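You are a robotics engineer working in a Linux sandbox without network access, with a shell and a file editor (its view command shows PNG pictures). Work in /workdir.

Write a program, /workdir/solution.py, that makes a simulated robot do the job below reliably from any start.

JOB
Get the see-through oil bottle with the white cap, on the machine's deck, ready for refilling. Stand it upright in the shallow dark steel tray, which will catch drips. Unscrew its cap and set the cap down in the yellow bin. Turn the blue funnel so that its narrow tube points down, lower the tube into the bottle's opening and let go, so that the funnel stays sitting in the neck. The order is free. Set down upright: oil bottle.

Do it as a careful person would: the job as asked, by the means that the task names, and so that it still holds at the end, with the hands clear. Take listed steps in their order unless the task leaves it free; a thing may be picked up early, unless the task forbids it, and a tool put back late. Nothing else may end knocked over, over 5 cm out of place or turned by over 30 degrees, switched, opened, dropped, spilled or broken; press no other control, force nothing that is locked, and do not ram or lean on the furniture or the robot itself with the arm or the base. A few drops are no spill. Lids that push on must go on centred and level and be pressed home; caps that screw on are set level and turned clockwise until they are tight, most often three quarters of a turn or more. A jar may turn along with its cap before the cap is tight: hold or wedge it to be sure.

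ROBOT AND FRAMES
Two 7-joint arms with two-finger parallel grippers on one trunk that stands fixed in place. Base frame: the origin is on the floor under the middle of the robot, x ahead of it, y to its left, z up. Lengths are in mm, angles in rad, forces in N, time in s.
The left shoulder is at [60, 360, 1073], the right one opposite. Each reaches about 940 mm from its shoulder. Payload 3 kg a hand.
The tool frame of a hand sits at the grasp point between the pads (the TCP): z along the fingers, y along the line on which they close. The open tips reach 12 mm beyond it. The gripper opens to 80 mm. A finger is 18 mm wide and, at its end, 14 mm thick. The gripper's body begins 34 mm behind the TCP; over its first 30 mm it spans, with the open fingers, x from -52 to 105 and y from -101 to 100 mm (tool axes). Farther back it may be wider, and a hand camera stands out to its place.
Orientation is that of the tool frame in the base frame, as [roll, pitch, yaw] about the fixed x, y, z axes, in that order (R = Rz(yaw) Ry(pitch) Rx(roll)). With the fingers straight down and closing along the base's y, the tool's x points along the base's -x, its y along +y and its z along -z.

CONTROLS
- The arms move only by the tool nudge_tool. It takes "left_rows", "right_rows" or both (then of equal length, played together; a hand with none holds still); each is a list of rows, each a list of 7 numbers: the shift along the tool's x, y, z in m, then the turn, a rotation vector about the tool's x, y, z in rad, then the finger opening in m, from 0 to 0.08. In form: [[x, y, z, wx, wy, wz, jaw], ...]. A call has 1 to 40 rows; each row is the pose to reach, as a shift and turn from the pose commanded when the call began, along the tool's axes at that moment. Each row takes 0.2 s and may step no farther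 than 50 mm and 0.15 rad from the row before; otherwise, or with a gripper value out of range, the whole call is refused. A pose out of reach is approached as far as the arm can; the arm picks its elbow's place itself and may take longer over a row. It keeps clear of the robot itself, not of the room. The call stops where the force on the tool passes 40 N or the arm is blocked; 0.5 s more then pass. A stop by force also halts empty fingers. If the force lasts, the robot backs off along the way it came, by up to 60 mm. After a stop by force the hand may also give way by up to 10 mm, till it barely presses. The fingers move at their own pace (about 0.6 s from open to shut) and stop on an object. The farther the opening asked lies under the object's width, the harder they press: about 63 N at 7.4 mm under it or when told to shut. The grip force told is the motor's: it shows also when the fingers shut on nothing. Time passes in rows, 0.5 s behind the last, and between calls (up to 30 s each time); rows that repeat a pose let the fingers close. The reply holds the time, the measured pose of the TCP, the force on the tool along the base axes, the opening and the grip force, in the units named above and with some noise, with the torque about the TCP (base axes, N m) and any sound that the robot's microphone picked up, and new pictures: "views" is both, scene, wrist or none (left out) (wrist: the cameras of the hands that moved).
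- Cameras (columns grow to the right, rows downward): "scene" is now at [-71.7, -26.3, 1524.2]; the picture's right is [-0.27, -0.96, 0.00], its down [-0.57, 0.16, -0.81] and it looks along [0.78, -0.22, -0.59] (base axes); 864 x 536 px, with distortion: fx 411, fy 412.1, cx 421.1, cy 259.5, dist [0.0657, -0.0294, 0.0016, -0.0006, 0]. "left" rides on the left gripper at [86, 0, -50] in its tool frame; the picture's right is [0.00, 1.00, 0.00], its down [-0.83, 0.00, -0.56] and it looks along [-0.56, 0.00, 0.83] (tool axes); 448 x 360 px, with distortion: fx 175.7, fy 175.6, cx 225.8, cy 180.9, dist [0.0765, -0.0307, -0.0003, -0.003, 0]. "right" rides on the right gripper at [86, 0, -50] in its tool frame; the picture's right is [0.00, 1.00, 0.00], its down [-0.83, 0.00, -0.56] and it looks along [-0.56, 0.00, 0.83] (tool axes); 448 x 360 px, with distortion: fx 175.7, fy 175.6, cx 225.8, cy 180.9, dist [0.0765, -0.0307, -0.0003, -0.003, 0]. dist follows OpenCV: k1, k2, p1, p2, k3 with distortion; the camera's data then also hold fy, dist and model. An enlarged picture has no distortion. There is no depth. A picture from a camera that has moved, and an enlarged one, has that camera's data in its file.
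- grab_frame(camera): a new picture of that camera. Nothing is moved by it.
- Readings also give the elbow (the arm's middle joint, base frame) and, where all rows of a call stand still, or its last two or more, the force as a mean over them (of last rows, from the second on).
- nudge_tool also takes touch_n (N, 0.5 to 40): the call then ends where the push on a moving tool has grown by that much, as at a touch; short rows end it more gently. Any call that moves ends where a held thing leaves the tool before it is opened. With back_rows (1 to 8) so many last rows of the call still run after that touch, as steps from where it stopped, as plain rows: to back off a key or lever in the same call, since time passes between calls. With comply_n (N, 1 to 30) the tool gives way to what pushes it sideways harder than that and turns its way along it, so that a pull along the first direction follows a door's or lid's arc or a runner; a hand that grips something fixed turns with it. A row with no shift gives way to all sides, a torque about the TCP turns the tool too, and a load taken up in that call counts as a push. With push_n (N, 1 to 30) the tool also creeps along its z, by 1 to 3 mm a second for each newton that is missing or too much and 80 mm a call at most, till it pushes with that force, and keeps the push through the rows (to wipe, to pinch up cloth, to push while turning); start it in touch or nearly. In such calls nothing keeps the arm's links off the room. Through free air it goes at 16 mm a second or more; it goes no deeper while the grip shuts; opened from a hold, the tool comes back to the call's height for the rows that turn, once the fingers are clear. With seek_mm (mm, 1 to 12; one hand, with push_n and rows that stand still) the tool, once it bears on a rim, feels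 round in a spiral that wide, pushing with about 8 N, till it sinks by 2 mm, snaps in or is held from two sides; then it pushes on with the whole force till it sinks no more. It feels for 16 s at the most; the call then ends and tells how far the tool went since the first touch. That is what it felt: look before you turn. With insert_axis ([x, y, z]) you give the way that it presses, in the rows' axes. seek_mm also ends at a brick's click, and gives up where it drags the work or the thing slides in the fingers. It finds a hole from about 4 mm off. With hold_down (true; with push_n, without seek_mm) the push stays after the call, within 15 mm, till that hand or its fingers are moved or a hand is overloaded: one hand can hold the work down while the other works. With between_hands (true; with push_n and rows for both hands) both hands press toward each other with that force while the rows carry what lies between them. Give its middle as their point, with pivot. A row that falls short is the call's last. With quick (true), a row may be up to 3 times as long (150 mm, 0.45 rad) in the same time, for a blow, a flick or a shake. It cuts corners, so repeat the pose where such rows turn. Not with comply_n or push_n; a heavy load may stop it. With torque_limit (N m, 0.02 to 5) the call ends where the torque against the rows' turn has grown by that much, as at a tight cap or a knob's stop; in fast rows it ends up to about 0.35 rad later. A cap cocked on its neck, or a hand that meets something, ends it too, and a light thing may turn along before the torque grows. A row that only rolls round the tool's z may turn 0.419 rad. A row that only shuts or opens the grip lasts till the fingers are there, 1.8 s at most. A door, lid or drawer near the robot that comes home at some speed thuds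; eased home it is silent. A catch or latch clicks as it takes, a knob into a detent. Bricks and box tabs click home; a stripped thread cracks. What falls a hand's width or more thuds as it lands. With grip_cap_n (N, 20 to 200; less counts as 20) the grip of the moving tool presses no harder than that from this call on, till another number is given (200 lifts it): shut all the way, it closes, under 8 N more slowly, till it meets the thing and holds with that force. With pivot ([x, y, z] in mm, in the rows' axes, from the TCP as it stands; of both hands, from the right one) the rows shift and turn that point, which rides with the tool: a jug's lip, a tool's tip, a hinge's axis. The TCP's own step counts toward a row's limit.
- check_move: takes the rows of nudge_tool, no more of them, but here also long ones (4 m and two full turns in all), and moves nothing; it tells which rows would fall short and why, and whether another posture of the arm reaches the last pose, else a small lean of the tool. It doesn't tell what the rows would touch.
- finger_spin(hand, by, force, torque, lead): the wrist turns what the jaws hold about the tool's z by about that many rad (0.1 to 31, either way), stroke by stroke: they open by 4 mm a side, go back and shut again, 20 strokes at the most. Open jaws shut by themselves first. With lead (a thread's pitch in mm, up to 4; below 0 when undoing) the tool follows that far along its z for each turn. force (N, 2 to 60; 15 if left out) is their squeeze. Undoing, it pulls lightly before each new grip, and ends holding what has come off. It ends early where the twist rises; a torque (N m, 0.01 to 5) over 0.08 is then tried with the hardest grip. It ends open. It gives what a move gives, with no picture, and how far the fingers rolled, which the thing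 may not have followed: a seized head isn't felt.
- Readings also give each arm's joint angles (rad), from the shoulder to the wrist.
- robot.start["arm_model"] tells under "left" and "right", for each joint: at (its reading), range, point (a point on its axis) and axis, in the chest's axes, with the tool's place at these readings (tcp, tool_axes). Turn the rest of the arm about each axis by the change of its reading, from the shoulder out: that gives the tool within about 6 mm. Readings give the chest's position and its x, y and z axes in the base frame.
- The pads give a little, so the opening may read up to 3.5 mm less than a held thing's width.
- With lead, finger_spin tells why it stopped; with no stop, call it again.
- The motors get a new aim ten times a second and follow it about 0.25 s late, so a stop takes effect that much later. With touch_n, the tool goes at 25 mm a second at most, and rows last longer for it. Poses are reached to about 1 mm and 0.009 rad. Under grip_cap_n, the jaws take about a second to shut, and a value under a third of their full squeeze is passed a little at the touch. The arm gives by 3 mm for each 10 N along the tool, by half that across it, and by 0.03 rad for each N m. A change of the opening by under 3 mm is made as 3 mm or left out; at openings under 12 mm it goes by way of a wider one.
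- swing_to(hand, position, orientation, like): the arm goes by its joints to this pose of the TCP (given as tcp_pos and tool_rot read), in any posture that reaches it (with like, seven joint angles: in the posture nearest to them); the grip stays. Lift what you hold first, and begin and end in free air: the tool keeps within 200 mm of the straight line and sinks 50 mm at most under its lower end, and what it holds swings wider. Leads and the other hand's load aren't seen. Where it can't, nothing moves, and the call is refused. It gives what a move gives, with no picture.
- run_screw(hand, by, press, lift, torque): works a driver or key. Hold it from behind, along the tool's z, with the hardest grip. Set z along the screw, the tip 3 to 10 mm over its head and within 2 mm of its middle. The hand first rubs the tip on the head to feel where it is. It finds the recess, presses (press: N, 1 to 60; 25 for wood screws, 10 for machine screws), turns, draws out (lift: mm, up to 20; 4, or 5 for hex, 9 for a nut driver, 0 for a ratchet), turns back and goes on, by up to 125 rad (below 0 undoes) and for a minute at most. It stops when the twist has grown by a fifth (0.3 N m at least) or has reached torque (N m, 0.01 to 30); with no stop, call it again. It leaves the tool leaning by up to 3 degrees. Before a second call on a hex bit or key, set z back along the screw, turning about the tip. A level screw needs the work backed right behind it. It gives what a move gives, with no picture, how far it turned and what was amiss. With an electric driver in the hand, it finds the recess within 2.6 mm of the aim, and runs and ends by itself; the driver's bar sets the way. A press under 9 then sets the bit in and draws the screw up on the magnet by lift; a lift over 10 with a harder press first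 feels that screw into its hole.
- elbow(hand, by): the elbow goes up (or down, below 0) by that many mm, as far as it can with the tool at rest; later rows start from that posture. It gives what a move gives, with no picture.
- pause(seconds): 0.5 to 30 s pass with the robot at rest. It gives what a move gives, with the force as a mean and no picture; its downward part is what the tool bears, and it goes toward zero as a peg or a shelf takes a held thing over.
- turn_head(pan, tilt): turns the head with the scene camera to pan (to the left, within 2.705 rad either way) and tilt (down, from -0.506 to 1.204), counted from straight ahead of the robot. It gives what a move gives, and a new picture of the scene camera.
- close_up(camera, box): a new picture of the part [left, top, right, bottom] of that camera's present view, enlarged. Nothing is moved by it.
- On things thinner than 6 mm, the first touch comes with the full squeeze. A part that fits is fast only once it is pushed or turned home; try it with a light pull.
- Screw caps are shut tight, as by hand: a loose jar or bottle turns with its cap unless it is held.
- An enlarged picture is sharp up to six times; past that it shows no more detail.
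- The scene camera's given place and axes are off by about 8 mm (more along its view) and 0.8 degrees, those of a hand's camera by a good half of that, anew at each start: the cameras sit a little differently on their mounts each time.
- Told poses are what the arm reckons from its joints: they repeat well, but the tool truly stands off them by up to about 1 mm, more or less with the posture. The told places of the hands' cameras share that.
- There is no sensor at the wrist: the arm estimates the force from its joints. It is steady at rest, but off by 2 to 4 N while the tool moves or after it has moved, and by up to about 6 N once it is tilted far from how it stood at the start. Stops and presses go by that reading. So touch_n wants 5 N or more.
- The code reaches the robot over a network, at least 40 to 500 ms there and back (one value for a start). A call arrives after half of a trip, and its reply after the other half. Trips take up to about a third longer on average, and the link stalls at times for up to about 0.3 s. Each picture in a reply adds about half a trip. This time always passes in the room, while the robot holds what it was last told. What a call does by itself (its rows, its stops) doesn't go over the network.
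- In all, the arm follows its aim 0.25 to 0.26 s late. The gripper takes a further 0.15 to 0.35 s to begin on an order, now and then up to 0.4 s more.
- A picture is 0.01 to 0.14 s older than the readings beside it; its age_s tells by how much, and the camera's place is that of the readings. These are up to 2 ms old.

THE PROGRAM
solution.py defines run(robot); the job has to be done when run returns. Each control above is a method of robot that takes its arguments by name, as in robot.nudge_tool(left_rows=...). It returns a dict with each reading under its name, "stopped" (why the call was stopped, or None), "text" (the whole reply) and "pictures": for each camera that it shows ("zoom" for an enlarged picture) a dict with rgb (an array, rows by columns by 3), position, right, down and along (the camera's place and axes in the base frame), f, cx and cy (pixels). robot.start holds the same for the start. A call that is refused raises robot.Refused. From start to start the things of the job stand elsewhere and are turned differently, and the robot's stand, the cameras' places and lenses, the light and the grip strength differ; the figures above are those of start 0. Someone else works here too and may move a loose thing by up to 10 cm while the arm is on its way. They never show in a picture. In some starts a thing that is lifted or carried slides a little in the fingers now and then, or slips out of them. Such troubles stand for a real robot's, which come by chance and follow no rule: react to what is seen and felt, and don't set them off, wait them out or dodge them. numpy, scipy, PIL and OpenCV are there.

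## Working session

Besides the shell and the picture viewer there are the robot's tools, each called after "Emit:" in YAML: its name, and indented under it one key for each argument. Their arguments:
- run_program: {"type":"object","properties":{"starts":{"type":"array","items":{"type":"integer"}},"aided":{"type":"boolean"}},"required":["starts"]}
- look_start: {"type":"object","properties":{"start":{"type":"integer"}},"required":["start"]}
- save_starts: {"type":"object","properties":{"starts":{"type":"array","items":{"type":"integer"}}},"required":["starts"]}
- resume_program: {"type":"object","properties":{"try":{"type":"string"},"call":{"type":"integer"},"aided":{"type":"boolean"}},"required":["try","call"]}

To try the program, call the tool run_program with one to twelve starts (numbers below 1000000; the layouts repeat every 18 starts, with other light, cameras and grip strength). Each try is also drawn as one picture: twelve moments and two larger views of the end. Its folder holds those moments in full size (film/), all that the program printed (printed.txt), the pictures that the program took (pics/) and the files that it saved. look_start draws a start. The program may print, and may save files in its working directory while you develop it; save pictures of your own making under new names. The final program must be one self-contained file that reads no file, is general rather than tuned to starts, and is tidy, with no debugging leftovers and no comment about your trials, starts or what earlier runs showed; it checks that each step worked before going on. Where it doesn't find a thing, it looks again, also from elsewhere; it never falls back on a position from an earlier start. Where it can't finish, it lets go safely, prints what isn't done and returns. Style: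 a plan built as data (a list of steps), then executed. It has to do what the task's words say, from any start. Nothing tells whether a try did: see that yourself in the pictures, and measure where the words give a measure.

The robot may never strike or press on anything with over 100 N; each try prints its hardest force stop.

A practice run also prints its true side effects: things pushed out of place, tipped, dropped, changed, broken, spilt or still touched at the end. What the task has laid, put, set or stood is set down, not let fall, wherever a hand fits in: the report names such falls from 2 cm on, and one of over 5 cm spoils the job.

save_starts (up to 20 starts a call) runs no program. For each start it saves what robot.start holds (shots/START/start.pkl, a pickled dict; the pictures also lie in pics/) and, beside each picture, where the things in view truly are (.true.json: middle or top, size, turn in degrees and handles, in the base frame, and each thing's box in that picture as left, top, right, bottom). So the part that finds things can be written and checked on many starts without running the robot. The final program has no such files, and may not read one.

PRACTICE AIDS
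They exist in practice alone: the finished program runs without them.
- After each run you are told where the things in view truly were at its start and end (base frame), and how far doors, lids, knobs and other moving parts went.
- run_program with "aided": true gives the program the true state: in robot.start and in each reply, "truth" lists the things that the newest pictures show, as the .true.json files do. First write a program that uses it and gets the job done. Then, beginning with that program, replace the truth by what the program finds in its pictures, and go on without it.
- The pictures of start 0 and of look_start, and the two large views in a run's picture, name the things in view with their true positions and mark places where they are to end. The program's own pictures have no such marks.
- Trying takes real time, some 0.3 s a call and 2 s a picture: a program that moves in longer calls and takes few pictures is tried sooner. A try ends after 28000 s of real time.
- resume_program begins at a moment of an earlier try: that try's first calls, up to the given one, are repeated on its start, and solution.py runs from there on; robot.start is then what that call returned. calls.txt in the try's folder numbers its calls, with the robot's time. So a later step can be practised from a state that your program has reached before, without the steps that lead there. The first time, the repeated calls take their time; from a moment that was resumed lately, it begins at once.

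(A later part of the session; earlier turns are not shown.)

```bash
cd /workdir; ls; wc -l src/*; cat mk.sh; cat src/e_job.py
```

```text
dev
mk.sh
pics
runs
shots
solution.py
src
src_old
src_v2
start0
   45 src/a_head.py
  156 src/b_geo.py
  267 src/c_arm.py
  225 src/d1_engine.py
  132 src/d2_sight.py
   51 src/d_truth.py
  592 src/e_job.py
   97 src/z_log.py
 1565 total
#!/bin/bash
cd /workdir
cat src/a_head.py src/b_geo.py src/c_arm.py src/d1_engine.py src/d2_sight.py src/e_job.py > solution.py
if [ "$1" = dev ]; then cat src/z_log.py >> solution.py; else sed -i '/^ *note(/d' solution.py; fi
python3 -B -c "import solution" && wc -l solution.py
# ---------------------------------------------------------------- grasps
# Each generator yields grasps, the handiest first, with the poses that the hand must reach from there.

def handiest(arm, grasps, count):
    handy = Pose([0, 0, 0], pointing(arm.heading_to(grasps[0].p), 45))
    return sorted(grasps, key=lambda grasp: handy.angle(grasp) + max(0.0, grasp.z[2]))[:count]


def across(thing, height, spin, pitch, roll=180):
    """A grasp across the axis of a round thing."""
    return thing @ Pose([0, 0, height], pointing(spin, pitch, roll)).backed(2)


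def axis_grasps(arm, thing, height):
    pitches = (45, 30) if upright(thing) else (45, 30, 15, 0, -15)
    angles = product(range(0, 360, 15), pitches, (180,) if upright(thing) else (180, 0))
    return handiest(arm, [across(thing, height, *angle) for angle in angles], 20 if upright(thing) else 120)


def top_grasps(arm, bottle):
    for grasp in axis_grasps(arm, bottle, TOP_GRIP):
        yield grasp, [arm.lifted(grasp, 1130)]


def body_grasps(arm, bottle):
    for heading in (-70, -60, -80, -50, -90):
        yield Pose(bottle([0, 0, 92]), pointing(heading, 3, 0)).backed(8), []


def toppled_grasps(arm, bottle):
    grasps = [across(bottle, 98, spin, *tilt).backed(6)
              for spin, tilt in product(range(0, 360, 10), ((0, 0), (15, 0), (15, 180)))]
    for grasp in sorted(grasps, key=lambda pose: pose.z[2])[:21]:
        yield grasp, [arm.lifted(grasp, 1050)]


def cap_grasps(arm, cap):
    headings = range(0, 360, 15) if upright(cap) else heading_of(cap.z) + np.arange(0, 360, 90)
    middle = cap.p + 8 * upright(cap) * UP
    grasps = [Pose(middle, pointing(*angle)) for angle in product(headings, (90, 75, 65, 50, 40), (180, 0))]
    for grasp in handiest(arm, grasps, 150):
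        yield grasp, [arm.lifted(grasp, 1000)]


def tube_grasps(arm, funnel):
    for grasp in axis_grasps(arm, funnel, 100 if upright(funnel) else 90):
        yield grasp, [arm.lifted(grasp, 1100)]


def rim_grasps(arm, funnel):
    """Grasps with the fingers astride the cone's wall, away from the tab."""
    grasps = []
    for around, flip in product(range(45, 316, 15), (-1, 1)):
        out = funnel.R @ yawed(around)[:, 0]
        inward = funnel.z * math.cos(CONE) - out * math.sin(CONE)
        grasps.append(Pose(funnel.p + 56 * out + 12 * inward, axes(inward, flip * np.cross(funnel.z, out))))
    for grasp in sorted(grasps, key=lambda pose: pose.z @ [-0.3, 0.8, 0.5])[:20]:
        seated = seated_tool(grasp.inverse() @ funnel, arm.things["bottle"])
        yield grasp, [seated.raised(90), seated]


def standing_tool(arm, inhand, spot, aside=0):
    """The tool's pose with the bottle that it holds standing at a spot."""
    return Pose(spot, yawed(arm.heading_to(spot) + aside - heading_of(inhand.R[2]))) @ inhand.inverse()


def seated_tool(inhand, bottle):
    """The left tool's pose with the funnel that it holds sitting in the bottle's neck."""
    funnel = in_neck(bottle)
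    return Pose(funnel.p, yawed(-45 - heading_of(funnel.R @ inhand.R[2])) @ funnel.R) @ inhand.inverse()


def standoff(grasp):
    return grasp.backed(75).raised(20 * max(0.0, -grasp.z[2]))


# A way to take a thing: the grasps, the opening on the way in, and the widths that show a good hold.
Grip = namedtuple("Grip", "thing grasps jaw widths")
BOTTLE_BY_TOP = Grip("bottle", top_grasps, 56, (24, 37))
BOTTLE_BY_BODY = Grip("bottle", body_grasps, 80, (64, 76))
TOPPLED_BOTTLE = Grip("bottle", toppled_grasps, 80, (64, 76))
LOOSE_CAP = Grip("cap", cap_grasps, 52, (10, 37))
FUNNEL_BY_TUBE = Grip("funnel", tube_grasps, 44, (10, 21))
FUNNEL_BY_RIM = Grip("funnel", rim_grasps, 36, (EMPTY_WIDTH, 8))


# ---------------------------------------------------------------- the job

# Where the hands go to look over the deck: the side, the tool's place, its heading and its pitch.
VIEWS = [("right", (690, -400, 1250), 0, 86), ("right", (690, -130, 1250), 0, 86), ("left", (690, 170, 1250), 0, 86),
         ("right", (800, -480, 1180), -20, 90), ("right", (790, -230, 1180), 20, 90), ("left", (790, 60, 1200), -20, 90),
         ("right", (620, -330, 1180), 0, 70), ("left", (620, 300, 1180), -30, 70)]

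# Strokes that turn the cap, for near and far bottles: the pitch, and the first and last heading from straight ahead.
STROKES = [(45, -18, 36), (45, -21, 27), (38, -15, 21), (30, -9, 15), (20, -6, 18)]


class Job:
    """The steps of the job and the checks that go with them."""

    def __init__(self, robot):
        self.link = Link(robot)
        self.things = {}
        self.left, self.right = (Arm(self.link, side, self.things) for side in ("left", "right"))
        self.left.other, self.right.other = self.right, self.left
        self.arms = self.right, self.left
        self.sight = Sight(self.link, self.things)
        self.uncalibrated = list(self.arms)
        self.tight = self.capped = True
        self.in_vain = []       # tool poses that were tried without success

    def holder(self, name):
        return next((arm for arm in self.arms if arm.load == name), None)

    def rests(self, name):
        return self.sight.knows(name) and not self.holder(name)

    def inside(self, name, box, margin):
        return self.rests(name) and outside_box(box, self.things[box].inverse()(self.things[name].p)) < -margin

    def untried(self, pose):
        return all(pose.distance(other) > 20 or pose.angle(other) > 0.2 for other in self.in_vain)

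    def park(self, arm):
        """Take a hand out of the way; a load stays over the deck."""
        side = -400 * arm.chain.inward
        if arm.load:
            arm.try_go(Pose([self.things["machine"].p[0] - 250, side, 1230], arm.pose.R))
        else:
            arm.go(Pose([560, side, 1250], pointing(0, 80)))

    # ------------------------------------------------------------ looking

    def view(self, *arms):
        return [self.sight.picture(arm) for arm in arms]

    def survey(self, *names):
        """Find those of the things that are not known, from more and more places."""
        missing, pictures = [name for name in names if not self.sight.knows(name)], []
        for count, (side, place, heading, pitch) in enumerate(VIEWS, 1):
            arm = getattr(self, side)
            if missing and arm.load in (None, "cap") and arm.try_go(Pose(place, pointing(heading, pitch))):
                pictures += self.view(arm)
                if "machine" in missing and self.sight.find(pictures[-1:], "machine"):
                    missing.remove("machine")
                if count >= 3 and "machine" not in missing:
                    missing = [name for name in missing if not self.sight.find(pictures[-3:], name)]
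        if missing:
            raise Trouble("cannot find the " + " or the ".join(missing))

    def look(self, arm, name):
        """Bring a thing's pose up to date with a hand's camera; tell how far it was off."""
        before, holder = self.things[name], self.holder(name)
        if holder:
            seen = self.sight.track(self.view(*{arm, holder}), name, holder.pose)
            holder.hold(name)
        else:
            seen = self.sight.check(self.view(arm), name)
        if not seen:
            raise Trouble(f"the {name} is not to be seen")
        after = self.things[name]
        return before.distance(after) + 150 * abs(np.cross(before.x, after.x)[2]) * (name in BOXES)

    def watch(self, arm, point, views):
        """Aim a hand's camera at a point, from the first distance, slope, heading and roll that it can."""
        for distance, slope, heading, roll in views:
            camera = Pose(point, pointing(heading, slope, roll) @ yawed(90)).backed(distance)
            path = arm.route(camera @ arm.mount.inverse())
            if path:
                arm.play(path)
                return True
        return False

    def calibrate(self):
        """Hold the fingers in front of the plain housing, to learn how the cameras sit."""
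        self.park(self.left)
        self.survey("machine")
        places = {self.right: [(0, 0), (100, 0), (200, -15)], self.left: [(300, -30), (270, -25), (330, -35)]}
        for arm in list(self.uncalibrated):
            for aside, heading in places[arm]:
                R, camera = pointing(heading, 45), self.things["machine"]([-320, aside, 310])
                tool = Pose(np.minimum(camera, [670, np.inf, np.inf]) - R @ arm.mount.p, R)
                if arm.try_go(tool) and self.sight.calibrate(arm):
                    self.uncalibrated.remove(arm)
                    break
            self.park(arm)
        self.sight.doubted.add("machine")

    def calibrated(self):
        return not self.uncalibrated

    # ------------------------------------------------------------ taking and leaving

    def choose(self, arm, grip):
        """The first grasp that the hand can get to and go on from, roomy ones before tight ones."""
        options = [option for option in grip.grasps(arm, self.things[grip.thing]) if self.untried(option[0])]
        ways_in = [through([standoff(grasp), grasp.backed(40), grasp], 15) for grasp, _ in options]
        rooms = [arm.clearance(way_in, jaw=grip.jaw, ignore=[grip.thing]) for way_in in ways_in]
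        for least, slack in ((8, 0.3), (1, 0.1)):
            for (grasp, onward), room in zip(options, rooms):
                if room > least and arm.route(standoff(grasp), [grasp, *onward], gap=least + 5, slack=slack):
                    return grasp, onward
        return None

    def reach(self, arm, grip):
        """Bring the open fingers round a thing, looking on the way in case it has been moved."""
        def as_seen(grasp):
            self.look(arm, grip.thing)
            grasps = [pose for pose, _ in grip.grasps(arm, self.things[grip.thing])]
            return min(grasps, key=lambda pose: grasp.distance(pose) + 200 * grasp.angle(pose))

        arm.jaw = grip.jaw
        for _ in range(4):
            choice = self.choose(arm, grip)
            if not choice:
                raise Trouble(f"the {arm.side} hand has no room to grip the {grip.thing}")
            planned, onward = choice
            self.in_vain.append(planned)
            arm.go(standoff(planned), [planned, *onward])
            grasp = as_seen(planned)
            if grasp.distance(planned) < 15 and grasp.angle(planned) < 0.2:
                arm.move(grasp.backed(40), step=12, touch=12)
                arm.feel(grasp, step=5, touch=9)
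                if arm.pose.distance(as_seen(grasp)) < 6:
                    return
                arm.move(grasp.backed(40), standoff(grasp), step=10)
        raise Trouble(f"the {arm.side} hand cannot get to the {grip.thing}")

    def take(self, arm, grip):
        self.reach(arm, grip)
        if not grip.widths[0] < arm.grip(0) < grip.widths[1]:
            raise Trouble(f"the {arm.side} hand has missed the {grip.thing}")
        self.in_vain.pop()

    def lift(self, arm, grip):
        self.take(arm, grip)
        arm.hold(grip.thing)
        arm.lift()

    def bring_near(self, grip):
        """Take a thing with either hand and set it down where the right hand gets at it."""
        arm = self.right if self.choose(self.right, grip) else self.left
        self.park(arm.other)
        self.lift(arm, grip)
        self.put_down(arm)
        self.park(arm)

    def pick_up(self, grip):
        """Get a thing into the right hand."""
        if self.right.load != grip.thing:
            if not self.choose(self.right, grip):
                self.bring_near(grip)
            self.lift(self.right, grip)

    def put_down(self, arm):
        """Set a hand's load down on a free part of the deck, in a way in which it can rest."""
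        name, outline, opening = arm.load, arm.inhand(skin(arm.load)), np.clip(arm.width + 14, 48, 80)
        others = [(other, pose) for other, pose in self.things.items() if other not in ("machine", name)]
        spots = np.array(list(product(self.things["machine"].p[0] - [250, 190], range(-450, 51, 50), [DECK])))
        room = np.min([gaps(other, pose, spots).clip(max=120) for other, pose in others], axis=0)
        taken = sum(outside_box(box, pose.inverse()(spots)) < 0 for box, pose in others if box in BOXES)
        turns = list(product((0, -30, 30, -60, 60), (45, 30, 60, 75, 90, 15, 0), (180, 0, 135, 225, 90, 270)))
        for spot in spots[np.argsort(0.1 * abs(spots[:, 1] + 100) - room + 200 * taken)[:5]]:
            for aside, pitch, roll in turns:
                R = pointing(arm.heading_to(spot) + aside, pitch, roll)
                tilt = math.degrees(math.acos(np.clip(R[2] @ arm.inhand.z, -1, 1)))
                points = outline @ R.T
                goal = Pose(spot - [*points.mean(0)[:2], points[:, 2].min()], R)
                if (any(low <= tilt <= high for low, high in RESTING_TILTS[name])
                        and arm.clearance([goal.raised(3)], jaw=opening) > 2 and arm.try_go(goal.raised(50), [goal])):
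                    arm.set_down(goal, 12)
                    arm.release(opening)
                    arm.withdraw()
                    self.sight.doubted.add(name)
                    return self.survey(name)
        raise Trouble(f"there is no place to put the {name} down")

    # ------------------------------------------------------------ the bottle

    def work_spot(self):
        """Where in the tray both hands can work on the bottle, clear of the funnel."""
        tray = self.things["tray"]
        spots = tray(list(product(np.linspace(-45, 45, 7), np.linspace(-95, 95, 13), [BOX_FLOOR])))
        reach = np.linalg.norm((spots - self.right.chain.shoulder)[:, :2], axis=1)
        crowd = gaps("funnel", self.things["funnel"], spots) if "funnel" in self.things else np.inf
        cost = np.linalg.norm(spots - tray.p, axis=1) + 5 * np.maximum(0, reach - 840) + 2 * np.maximum(0, 90 - crowd)
        return spots[cost.argmin()]

    def go_over_tray(self):
        """Take the bottle over the tray; tell how far the hand had to turn aside for that."""
        arm = self.right
        for aside in (0, -25, 25, -50, 50):
            goal = standing_tool(arm, arm.inhand, self.work_spot(), aside)
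            if arm.try_go(goal.raised(55), [goal], step=25):
                return aside
        raise Trouble("the right hand cannot bring the bottle over the tray")

    def stand_bottle(self):
        arm = self.right
        self.park(self.left)
        if not arm.load and not upright(self.things["bottle"]):
            self.bring_near(TOPPLED_BOTTLE)
        self.pick_up(BOTTLE_BY_TOP)
        for _ in range(4):
            aside = self.go_over_tray()
            self.look(arm, "bottle")
            if self.look(self.left, "tray") < 12 and self.things["bottle"].z[2] > 0.995:
                break
        goal = standing_tool(arm, arm.inhand, self.work_spot(), aside)
        arm.move(goal.raised(55), step=15)
        arm.set_down(goal, 8)
        arm.release(46)
        self.look(arm, "bottle")
        arm.move(arm.pose.backed(40), step=10)

    def bottle_stands(self):
        """Whether it stands in the tray and, while the cap is tight, where both hands can work on it."""
        return (self.inside("bottle", "tray", 30) and upright(self.things["bottle"])
                and not (self.tight and np.linalg.norm(self.things["bottle"].p - self.work_spot()) > 45))

    def cap_stroke(self):
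        """Poses that swing the right hand anticlockwise round the cap, as far as it can."""
        arm, bottle = self.right, Pose(self.things["bottle"].p)
        for pitch, first, last in STROKES:
            headings = arm.heading_to(bottle.p) + np.arange(first, last + 1, 6)
            stroke = [across(bottle, TOP_GRIP, heading, pitch) for heading in headings]
            if (arm.clearance(stroke, jaw=46, ignore=["bottle"]) > -4
                    and arm.chain.follow(arm.joints, through([arm.pose, *stroke, stroke[-1].raised(28)]))):
                return stroke
        raise Trouble("the right hand has no room to turn the cap")

    def cap_comes_off(self, tool):
        """Pull at the cap a little. If it lifts, draw it off the neck, which must take no force."""
        def gap():
            return self.right.pose.p[2] - self.left.pose.p[2]

        arm, before = self.right, gap()
        arm.play([tool.raised(7)] * 3, firm=True)
        if gap() - before < 4.5:
            arm.play([tool], firm=True)
            return False
        if arm.move(tool.raised(28), step=3, touch=9, firm=True) or gap() - before < 23:
            arm.move(tool, step=5)
            raise Trouble("the bottle comes up with the cap")
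        return True

    def unscrew_cap(self):
        """The left hand holds the bottle. After each stroke the right one tries whether the cap comes off."""
        left, right = self.left, self.right
        bottle = Pose(self.things["bottle"].p)
        handy = across(bottle, TOP_GRIP, right.heading_to(bottle.p), 45)
        if right.pose.distance(handy) > 50 or right.pose.angle(handy) > 0.5:
            self.reach(right, BOTTLE_BY_TOP)
            right.move(right.pose.backed(40), step=10)
        self.take(left, BOTTLE_BY_BODY)
        self.look(right, "bottle")
        stroke = self.cap_stroke()
        right.jaw = 46
        right.move(stroke[0].backed(40), stroke[0], step=10)
        for _ in range(120 // (len(stroke) - 1)):
            if not 28 < right.grip(0) < 37:
                raise Trouble("the right hand has missed the cap")
            self.tight = False
            right.play(stroke[1:] + stroke[-1:], firm=True)
            if self.cap_comes_off(stroke[-1]):
                break
            right.grip(46)
            right.move(*stroke[::-1])
        else:
            raise Trouble("the cap does not come off")
        self.capped = False
        self.sight.looks["bottle"] = OPEN_BOTTLE
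        self.things["cap"] = right.pose @ stroke[-1].inverse() @ self.things["bottle"].raised(CAP_HEIGHT + 2)
        right.hold("cap")
        right.move(right.lifted(right.pose, 1130))
        left.grip(80)
        left.move(standoff(left.pose), step=10)
        self.look(left, "bottle")
        self.park(left)

    def cap_off(self):
        return not self.capped

    # ------------------------------------------------------------ the cap

    def bin_poses(self):
        """Tool poses in the bin's frame that bring the cap near its floor, the lowest first."""
        arm, box = self.right, self.things["bin"]
        points = np.vstack([hand_points(40), hand_points(50)[len(GRIPPER_BODY):], arm.inhand(rings(CAP))])
        places = np.array(list(product(range(-72, 73, 6), range(-54, 55, 6), [0])), np.float32)
        face = self.things["machine"].p[0] + HOUSING_X
        ahead, found = arm.heading_to(box.p), []
        for aside, lean, dip in product(range(-105, 106, 15), range(-20, 51, 10), range(-30, 31, 10)):
            R = pointing(ahead + aside, 90 - lean) @ turn([math.radians(dip), 0, 0])
            near = places[arm.chain.spans(box(places + [0, 0, 130]), R)
                          & (box(places)[:, 0] + (points @ R[0]).max() < face - 10)]
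            if len(near):
                R = box.R.T @ R
                local = (points @ R.T).astype(np.float32)
                local = local[local[:, 2] < 90]
                over_wall = abs(outside_box("bin", near[:, None] + local) + 3) < 8
                heights = (np.where(over_wall, BOXES["bin"][2] + 3, BOX_FLOOR + 3) - local[:, 2]).max(1)
                best = (heights + 0.01 * np.linalg.norm(near, axis=1)).argmin()
                pose = Pose(near[best] + heights[best] * UP, R)
                found.append((pose(arm.inhand.p)[2] + 0.02 * abs(aside), pose))
        return [pose for _, pose in sorted(found, key=lambda entry: entry[0])]

    def go_over_bin(self):
        """Take the cap over the bin; give the poses, in the bin's frame, just above it and down in it."""
        arm, box = self.right, self.things["bin"]
        for low in self.bin_poses()[:80]:
            high = low.raised(115 - low(hand_points(40))[:, 2].min())
            way_in = [box @ high, box @ low]
            entry = arm.lifted(way_in[0], way_in[0].p[2] + 30)
            if self.untried(way_in[1]) and arm.clearance(way_in, ignore=["bin"]) > 6 and arm.route(entry, way_in, slack=0.1):
                self.in_vain.append(way_in[1])
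                arm.go(entry, way_in)
                return high, low
        raise Trouble("the right hand cannot reach into the bin")

    def look_in_bin(self):
        """Tell whether the cap is to be seen from above the bin."""
        rolls = (180, 150, 210, 120, 240, 90, 270, 60, 300)
        for distance in (140, 200):
            views = product([distance], (90, 80, 70), (0, -45, 45), rolls)
            if self.watch(self.right, self.things["bin"].raised(100).p, views):
                pictures = self.view(self.right)
                if self.sight.check(pictures, "bin") and self.sight.find_in(pictures, "cap", "bin"):
                    return True
        return False

    def bin_cap(self):
        arm = self.right
        if not self.sight.knows("cap") and self.look_in_bin():
            return
        self.survey("cap")
        self.pick_up(LOOSE_CAP)
        for _ in range(4):
            high, low = self.go_over_bin()
            box = self.things["bin"]
            if self.look(arm, "bin") < 8 and abs(heading_of(box.R.T @ self.things["bin"].x)) < 90:
                break
        else:
            raise Trouble("the bin is not where it seemed to be")
        entry, high, low = arm.pose, self.things["bin"] @ high, self.things["bin"] @ low
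        arm.move(high)
        arm.set_down(low, 15, beyond=0)
        arm.release(arm.width + 14)
        arm.move(high, entry, step=15)
        self.sight.doubted.add("cap")
        self.look_in_bin()

    def cap_in_bin(self):
        return self.inside("cap", "bin", 10)

    # ------------------------------------------------------------ the funnel

    def offers(self):
        """Poses of the right hand that turn the funnel's mouth up, where the left can take it from above."""
        x = min(self.things["machine"].p[0] - 200, 780)
        handy, inhand = Pose([0, 0, 0], pointing(60, 15, 0)), self.right.inhand
        for mouth, heading in (((x, -120, 1150), -120), ((x - 50, -150, 1200), -135),
                               ((x - 50, -60, 1230), -120), ((x, -200, 1130), -105)):
            tools = [Pose(mouth, pointing(heading, 30, spin)) @ inhand.inverse() for spin in range(0, 360, 15)]
            for tool in sorted(tools, key=handy.angle)[:14]:
                grasp, _ = next(rim_grasps(self.left, tool @ inhand))
                if grasp.z[2] < -0.3 and self.left.chain.spans(standoff(grasp).p, grasp.R):
                    yield tool

    def turn_funnel(self):
        """Take the funnel by its tube, turn it over and pass it to the left hand."""
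        left, right = self.left, self.right
        if not right.load and not upright(self.things["funnel"]) and self.choose(left, FUNNEL_BY_RIM):
            return self.lift(left, FUNNEL_BY_RIM)
        self.pick_up(FUNNEL_BY_TUBE)
        offer = next((pose for pose in self.offers() if self.untried(pose) and right.try_go(pose)), None)
        if not offer:
            raise Trouble("the right hand cannot turn the funnel")
        self.in_vain.append(offer)
        self.look(right, "funnel")
        self.take(left, FUNNEL_BY_RIM)
        self.in_vain.clear()
        left.hold("funnel")
        right.release(44)
        right.move(right.pose.backed(70))

    def funnel_turned(self):
        return self.left.load == "funnel" or self.funnel_sits()

    def seat_funnel(self):
        """Line the tube up with the neck under both cameras, lower it by feel and let go."""
        left, right = self.left, self.right
        self.look(left, "funnel")
        seated = seated_tool(left.inhand, self.things["bottle"])
        if left.clearance([seated.raised(90)]) < 15:
            self.park(right)
        left.go(seated.raised(90), [seated])
        neck = self.things["bottle"].raised(NECK_HEIGHT).p
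        self.watch(right, neck, product((260, 330), (30, 40), (60, 75, 45, 30), (0, 180)))
        for _ in range(5):
            pictures = self.view(left, right)
            if not (self.sight.check(pictures, "bottle") and self.sight.track(pictures, "funnel", left.pose)):
                raise Trouble("the bottle and the funnel are not both to be seen")
            left.hold("funnel")
            seated = seated_tool(left.inhand, self.things["bottle"])
            if left.pose.distance(seated.raised(75)) < 2.5 and left.pose.angle(seated) < 0.03:
                break
            left.move(seated.raised(75), step=15)
        left.set_down(seated, 10)
        pads = left.pose
        left.release(60)
        left.move(pads.backed(70), step=10)
        if not self.sight.track(self.view(left, right), "funnel", pads):
            self.sight.doubted.add("funnel")

    def funnel_sits(self):
        if not (self.rests("funnel") and "bottle" in self.things):
            return False
        funnel, neck = self.things["funnel"], self.things["bottle"].raised(NECK_HEIGHT)
        return funnel.z[2] < -0.9 and np.linalg.norm(funnel([0, 0, FUNNEL_SEAT]) - neck.p) < 12

    # ------------------------------------------------------------ hands off

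    def free_hands(self, keep=()):
        for arm in self.arms:
            if arm.load and arm.load not in keep:
                self.put_down(arm)

    def step_back(self):
        """Draw the hands back. Those that carry nothing open first."""
        for arm in self.arms:
            if not arm.load:
                arm.release(min(80, max(44, arm.width + 14)))
                if arm.clearance([arm.pose]) < 25:
                    arm.withdraw()
        for arm in self.arms:
            self.park(arm)

    def hands_clear(self):
        return all(not arm.load and arm.clearance([arm.pose]) > 100 for arm in self.arms)


# ---------------------------------------------------------------- the plan

# A step's aim, what to do, the check that it is done, the things to be known, those that may be in hand,
# and the checks that have to hold before.
Step = namedtuple("Step", "aim do done needs holds after", defaults=((), (), ()))
PLAN = [
    Step("calibrate the hand cameras", Job.calibrate, Job.calibrated),
    Step("stand the bottle in the tray", Job.stand_bottle, Job.bottle_stands,
         ("machine", "tray", "bin", "bottle", "funnel"), ("bottle",)),
    Step("unscrew the cap", Job.unscrew_cap, Job.cap_off, ("bottle",), (), (Job.bottle_stands,)),
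    Step("set the cap down in the bin", Job.bin_cap, Job.cap_in_bin, ("bin",), ("cap",), (Job.cap_off,)),
    Step("turn the funnel over", Job.turn_funnel, Job.funnel_turned,
         ("bottle", "funnel"), ("funnel",), (Job.bottle_stands, Job.cap_off)),
    Step("seat the funnel in the neck", Job.seat_funnel, Job.funnel_sits,
         ("bottle",), ("funnel",), (Job.bottle_stands, Job.funnel_turned)),
    Step("clear the hands", Job.step_back, Job.hands_clear),
]
ATTEMPTS = 5


def attempt(job, step, count):
    """Try a step once. After trouble, draw back. Every other time, also empty the hands and look afresh."""
    try:
        note("== " + step.aim)
        job.survey(*step.needs)
        if not step.done(job):
            job.free_hands(keep=step.holds)
            step.do(job)
    except Trouble as trouble:
        print(f"While trying to {step.aim}: {trouble}.")
        note("TROUBLE", trouble)
        with suppress(Trouble):
            job.step_back()
            if count % 2 == 0:
                job.sight.doubted.update(name for name in step.needs if job.rests(name))
                job.free_hands()


def run(robot):
    """Work on the first step that is due and not done, till none is left or its attempts are used up."""
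    job, attempts = Job(robot), Counter()
    while True:
        due = [step for step in PLAN if attempts[step] < ATTEMPTS and not step.done(job)
               and all(check(job) for check in step.after)]
        if not due:
            break
        attempts[due[0]] += 1
        attempt(job, due[0], attempts[due[0]])
    undone = [step.aim for step in PLAN if not step.done(job)]
    print("Not done: " + "; ".join(undone) + "." if undone else "Done.")
```

```bash
cd /workdir; cat src/c_arm.py
```

```text
# ---------------------------------------------------------------- arms

class Link:
    """The robot and its latest readings."""

    def __init__(self, robot):
        self.robot = robot
        self.readings = dict(robot.start)

    def call(self, control, **arguments):
        try:
            reply = getattr(self.robot, control)(**arguments)
        except self.robot.Refused as refusal:
            raise Trouble(f"{control} was refused: {refusal}") from None
        self.readings.update(reply)
        return reply


class Chain:
    """The joints of one arm, to foresee where a path takes them."""

    ELBOW_STRAIGHT = 0.47

    def __init__(self, start, side):
        model = start["arm_model"][side]
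        chest = Pose(start["chest position"], np.transpose(start["chest axes"]))
        self.zero = np.array(model["at"])
        self.low, self.high = np.transpose(model["range"])
        self.low[3] = self.ELBOW_STRAIGHT
        self.axes = [unit(chest.R @ axis) for axis in model["axis"]]
        self.points = chest(model["point"])
        self.tool = chest @ Pose(model["tcp"], axes(model["tool_axes"][2], np.array(model["tool_axes"][0])))
        self.shoulder = self.points[0]
        self.inward = 1 if side == "right" else -1

    def place(self, q):
        """Each joint's axis and point, and the tool's pose."""
        p, R, joints = np.zeros(3), np.eye(3), []
        for axis, point, angle in zip(self.axes, self.points, q - self.zero):
            joints.append((R @ axis, R @ point + p))
            R = R @ turn(axis * angle)
            p = joints[-1][1] - R @ point
        return (*np.swapaxes(joints, 0, 1), Pose(p, R) @ self.tool)

    def follow(self, q, path):
        """The joint angles along a path, or None if it leaves the reach."""
        postures = []
        for goal in path:
            for _ in range(12):
                joint_axes, points, tool = self.place(q)
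                error = np.r_[(goal.p - tool.p) / 300, turn_vector(goal.R @ tool.R.T)]
                if abs(error).max() < 0.002:
                    break
                J = np.c_[np.cross(joint_axes, tool.p - points) / 300, joint_axes].T
                change = J.T @ np.linalg.solve(J @ J.T + 0.001 * np.eye(6), error)
                q = np.clip(q + change * min(1, 0.3 / abs(change).max()), self.low, self.high)
            else:
                return None
            postures.append(q)
        return postures

    def spans(self, places, R):
        """Whether the arm is long enough to put the tool, so turned, at these places."""
        wrist = places - 207 * R[:, 2] - self.shoulder
        along = wrist @ R[:, 2]
        return np.hypot(along, np.sqrt((wrist ** 2).sum(-1) - along ** 2) - 88) < 715

    def slack(self, postures):
        """The least angle left to a joint's end."""
        return float(np.minimum(postures - self.low, self.high - postures).min())

    def balls(self, q):
        """Centres and radii of balls that cover the forearm and wrist."""
        joint_axes, points, tool = self.place(q)
        elbow, wrist = points[3], points[5]
        plate = 80 * self.inward * joint_axes[5]
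        forearm = wrist + 130 * joint_axes[4] * np.sign(joint_axes[4] @ (elbow - wrist))
        centres = [elbow, (elbow + forearm) / 2, forearm, wrist, wrist + plate, forearm + 0.7 * plate,
                   tool.backed(240).p, tool.backed(190).p, tool.backed(135).p]
        return np.array(centres), np.array([75, 65, 60, 55, 48, 48, 52, 50, 50])


class Arm:
    """One arm: its readings, its moves and the planning of its paths."""

    def __init__(self, link, side, things):
        self.link, self.side, self.things = link, side, things
        self.chain = Chain(link.readings, side)
        camera = link.readings["pictures"][side]
        view = np.column_stack([camera["right"], camera["down"], camera["along"]])
        self.mount = self.pose.inverse() @ Pose(camera["position"], view)
        self.aim = self.pose
        self.jaw = min(80.0, self.width)
        self.other = None
        self.load = None        # the name of the held thing
        self.inhand = None      # its pose in the tool frame

    def reading(self, name):
        return np.array(self.link.readings[f"{self.side}_{name}"], float)

    @property
    def pose(self):
        return Pose(self.reading("tcp_pos"), Rotation.from_euler("xyz", self.reading("tool_rot")).as_matrix())

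    @property
    def width(self):
        return float(self.reading("gripper_width"))

    @property
    def joints(self):
        return self.reading("joint angles")

    def heading_to(self, point):
        return heading_of(point - self.chain.shoulder)

    def hold(self, name):
        """Note that a thing now goes with the hand."""
        self.load, self.inhand = name, self.pose.inverse() @ self.things[name]

    def play(self, path, touch=None, firm=False):
        """Move through the poses; tell whether a touch ended the move.

        A firm move, in contact, counts from the pose last commanded, not the one measured.
        """
        if not firm:
            self.aim = self.pose
        options = {"touch_n": touch} if touch else {}
        while path:
            back = self.aim.inverse()
            count = next((k for k, pose in enumerate(path[:40]) if self.aim.angle(pose) > 2.8), 40)
            part, path = path[:count], path[count:]
            rows = [[*(shift.p / 1000), *turn_vector(shift.R), self.jaw / 1000]
                    for shift in (back @ pose for pose in part)]
            reply = self.link.call("nudge_tool", **{f"{self.side}_rows": np.array(rows).tolist()}, **options)
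            stop = reply["stopped"]
            if "out of reach" in reply["text"] and (self.pose.distance(part[-1]) > 4 or self.pose.angle(part[-1]) > 0.04):
                stop = stop or "its goal is out of reach"
            self.aim = self.pose if stop else part[-1]
            self.mind_load(lost="left the tool" in (stop or ""))
            if stop and "as much as was asked" in stop:
                return True
            if stop:
                raise Trouble(f"the {self.side} hand stopped: {stop}")
        return False

    def mind_load(self, lost):
        """Let the load's pose follow the hand, as long as the fingers are not empty."""
        name = self.load
        if name and (lost or self.width < EMPTY_WIDTH):
            self.load = None
            del self.things[name]
            raise Trouble(f"the {name} has slipped out of the {self.side} hand")
        if name:
            self.things[name] = self.pose @ self.inhand

    def move(self, *goals, step=30.0, touch=None, firm=False):
        return self.play(through([self.aim if firm else self.pose, *goals], step), touch, firm)

    def feel(self, goal, step, touch):
        """Move on till something is in the way; a touch counts if it comes again at the same place."""
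        last = None
        for _ in range(5):
            if not self.move(goal, step=step, touch=touch) or (last and self.pose.distance(last) < 1.5):
                return
            last = self.pose
            self.move(last.shifted(2 * unit(last.p - goal.p)))

    def set_down(self, goal, limit, beyond=8):
        """Lower the load till it rests. If that is not within the limit of the goal, rise again."""
        above = self.pose
        try:
            self.feel(goal.raised(-beyond), step=4, touch=6)
            if self.pose.distance(goal) > limit:
                raise Trouble(f"the {self.load} has caught on something")
        except Trouble:
            self.move(above, step=8)
            raise

    def play_roomiest(self, ways):
        """Of the ways within reach, take the first of those that keep farthest from things."""
        def tightness(way):
            return sum(max(0.0, 10 - self.clearance([pose])) ** 2 for pose in way)

        ways = [way for way in ways if self.chain.follow(self.joints, way)]
        if ways:
            self.play(min(ways, key=tightness))

    def lift(self):
        """Take the load straight off its support, then on up."""
        self.move(self.pose.raised(10), step=5)
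        shifts = [np.zeros(3), *rings([(30, 0), (60, 0)], 8)]
        self.play_roomiest([glide(self.pose, self.pose.raised(45).shifted(shift), 10) for shift in shifts])

    def withdraw(self):
        """Take the empty fingers back and up from a thing."""
        start = self.pose
        self.play_roomiest([through([start, start.backed(back), start.backed(back).raised(rise)], 10)
                            for back, rise in ((75, 10), (45, 50), (20, 80), (0, 90))])

    def grip(self, jaw):
        """Set the opening and wait for the fingers."""
        self.jaw = jaw
        self.play([self.aim] * 4, firm=True)
        return self.width

    def release(self, jaw):
        """Open by degrees, as a thin wall may cling to a pad for a while."""
        self.load = None
        for opening in np.arange(jaw, min(jaw - 1, self.width + 6), -12)[::-1]:
            self.grip(opening)

    def clearance(self, path, postures=(), jaw=None, ignore=()):
        """The least gap that the hand, its load and the arm leave to the things and the other arm."""
        points = hand_points(max(self.width, self.jaw) if jaw is None else jaw)
        if self.load:
            points = np.vstack([points, self.inhand(skin(self.load))])
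        points = np.vstack([pose(points) for pose in path])
        radii = np.zeros(len(points))
        for q in postures:
            centres, sizes = self.chain.balls(q)
            points, radii = np.vstack([points, centres]), np.r_[radii, sizes - 8]
        found = [gaps(name, pose, points) for name, pose in self.things.items() if name not in (self.load, *ignore)]
        hand = cKDTree(self.other.pose(hand_points(self.other.width)))
        found.append(hand.query(points, distance_upper_bound=130)[0] - 10)
        for centre, size in zip(*self.other.chain.balls(self.other.joints)):
            found.append(np.linalg.norm(points - centre, axis=1) - size - 5)
        return float((np.min(found, axis=0) - radii).min())

    def route(self, goal, then=(), gap=15.0, slack=0.2, step=35.0):
        """A clear path to the goal from which the joints can go on through further poses."""
        start, joints = self.pose, self.joints
        at_goal = self.clearance([goal])
        if at_goal < 4 or not all(self.chain.spans(pose.p, pose.R) for pose in (goal, *then)):
            return None
        gap = min(gap, self.clearance([start]) - 1, at_goal - 1)
        slack = min(slack, self.chain.slack(joints) - 0.02)
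        arm_gap = min(gap, 5, self.clearance([start], [joints]) - 1)
        for level, long_way in product((0, 1040, 1130, 1200, 1270), (False, True)):
            first, last = (self.lifted(pose, level) for pose in (start, goal))
            path = glide(first, last, step, long_way)
            if level:
                path = glide(start, first, step) + path + glide(last, goal, step)
            if self.clearance(through([start, *path], 14)) < gap:
                continue
            postures = self.chain.follow(joints, path + through([goal, *then]))
            if postures and self.chain.slack(postures) >= slack and self.clearance([goal], postures[::2]) >= arm_gap:
                return path
        return None

    def lifted(self, pose, level):
        """The pose raised to a level, and drawn in where that would stretch the arm."""
        rise = max(0.0, level - pose.p[2])
        out = (pose.p - self.chain.shoulder) * [1, 1, 0]
        return pose.raised(rise).shifted(-unit(out) * (0.35 * rise if np.linalg.norm(out) > 800 else 0))

    def try_go(self, goal, then=(), step=35.0):
        """Move to the goal by a clear path; tell whether there was one."""
        path = self.route(goal, then, step=step) or self.route(goal, then, gap=6, slack=0.05, step=step)
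        if path:
            self.play(path)
        return bool(path)

    def go(self, goal, then=(), step=35.0):
        if not self.try_go(goal, then, step):
            raise Trouble(f"the {self.side} hand finds no clear way")
```

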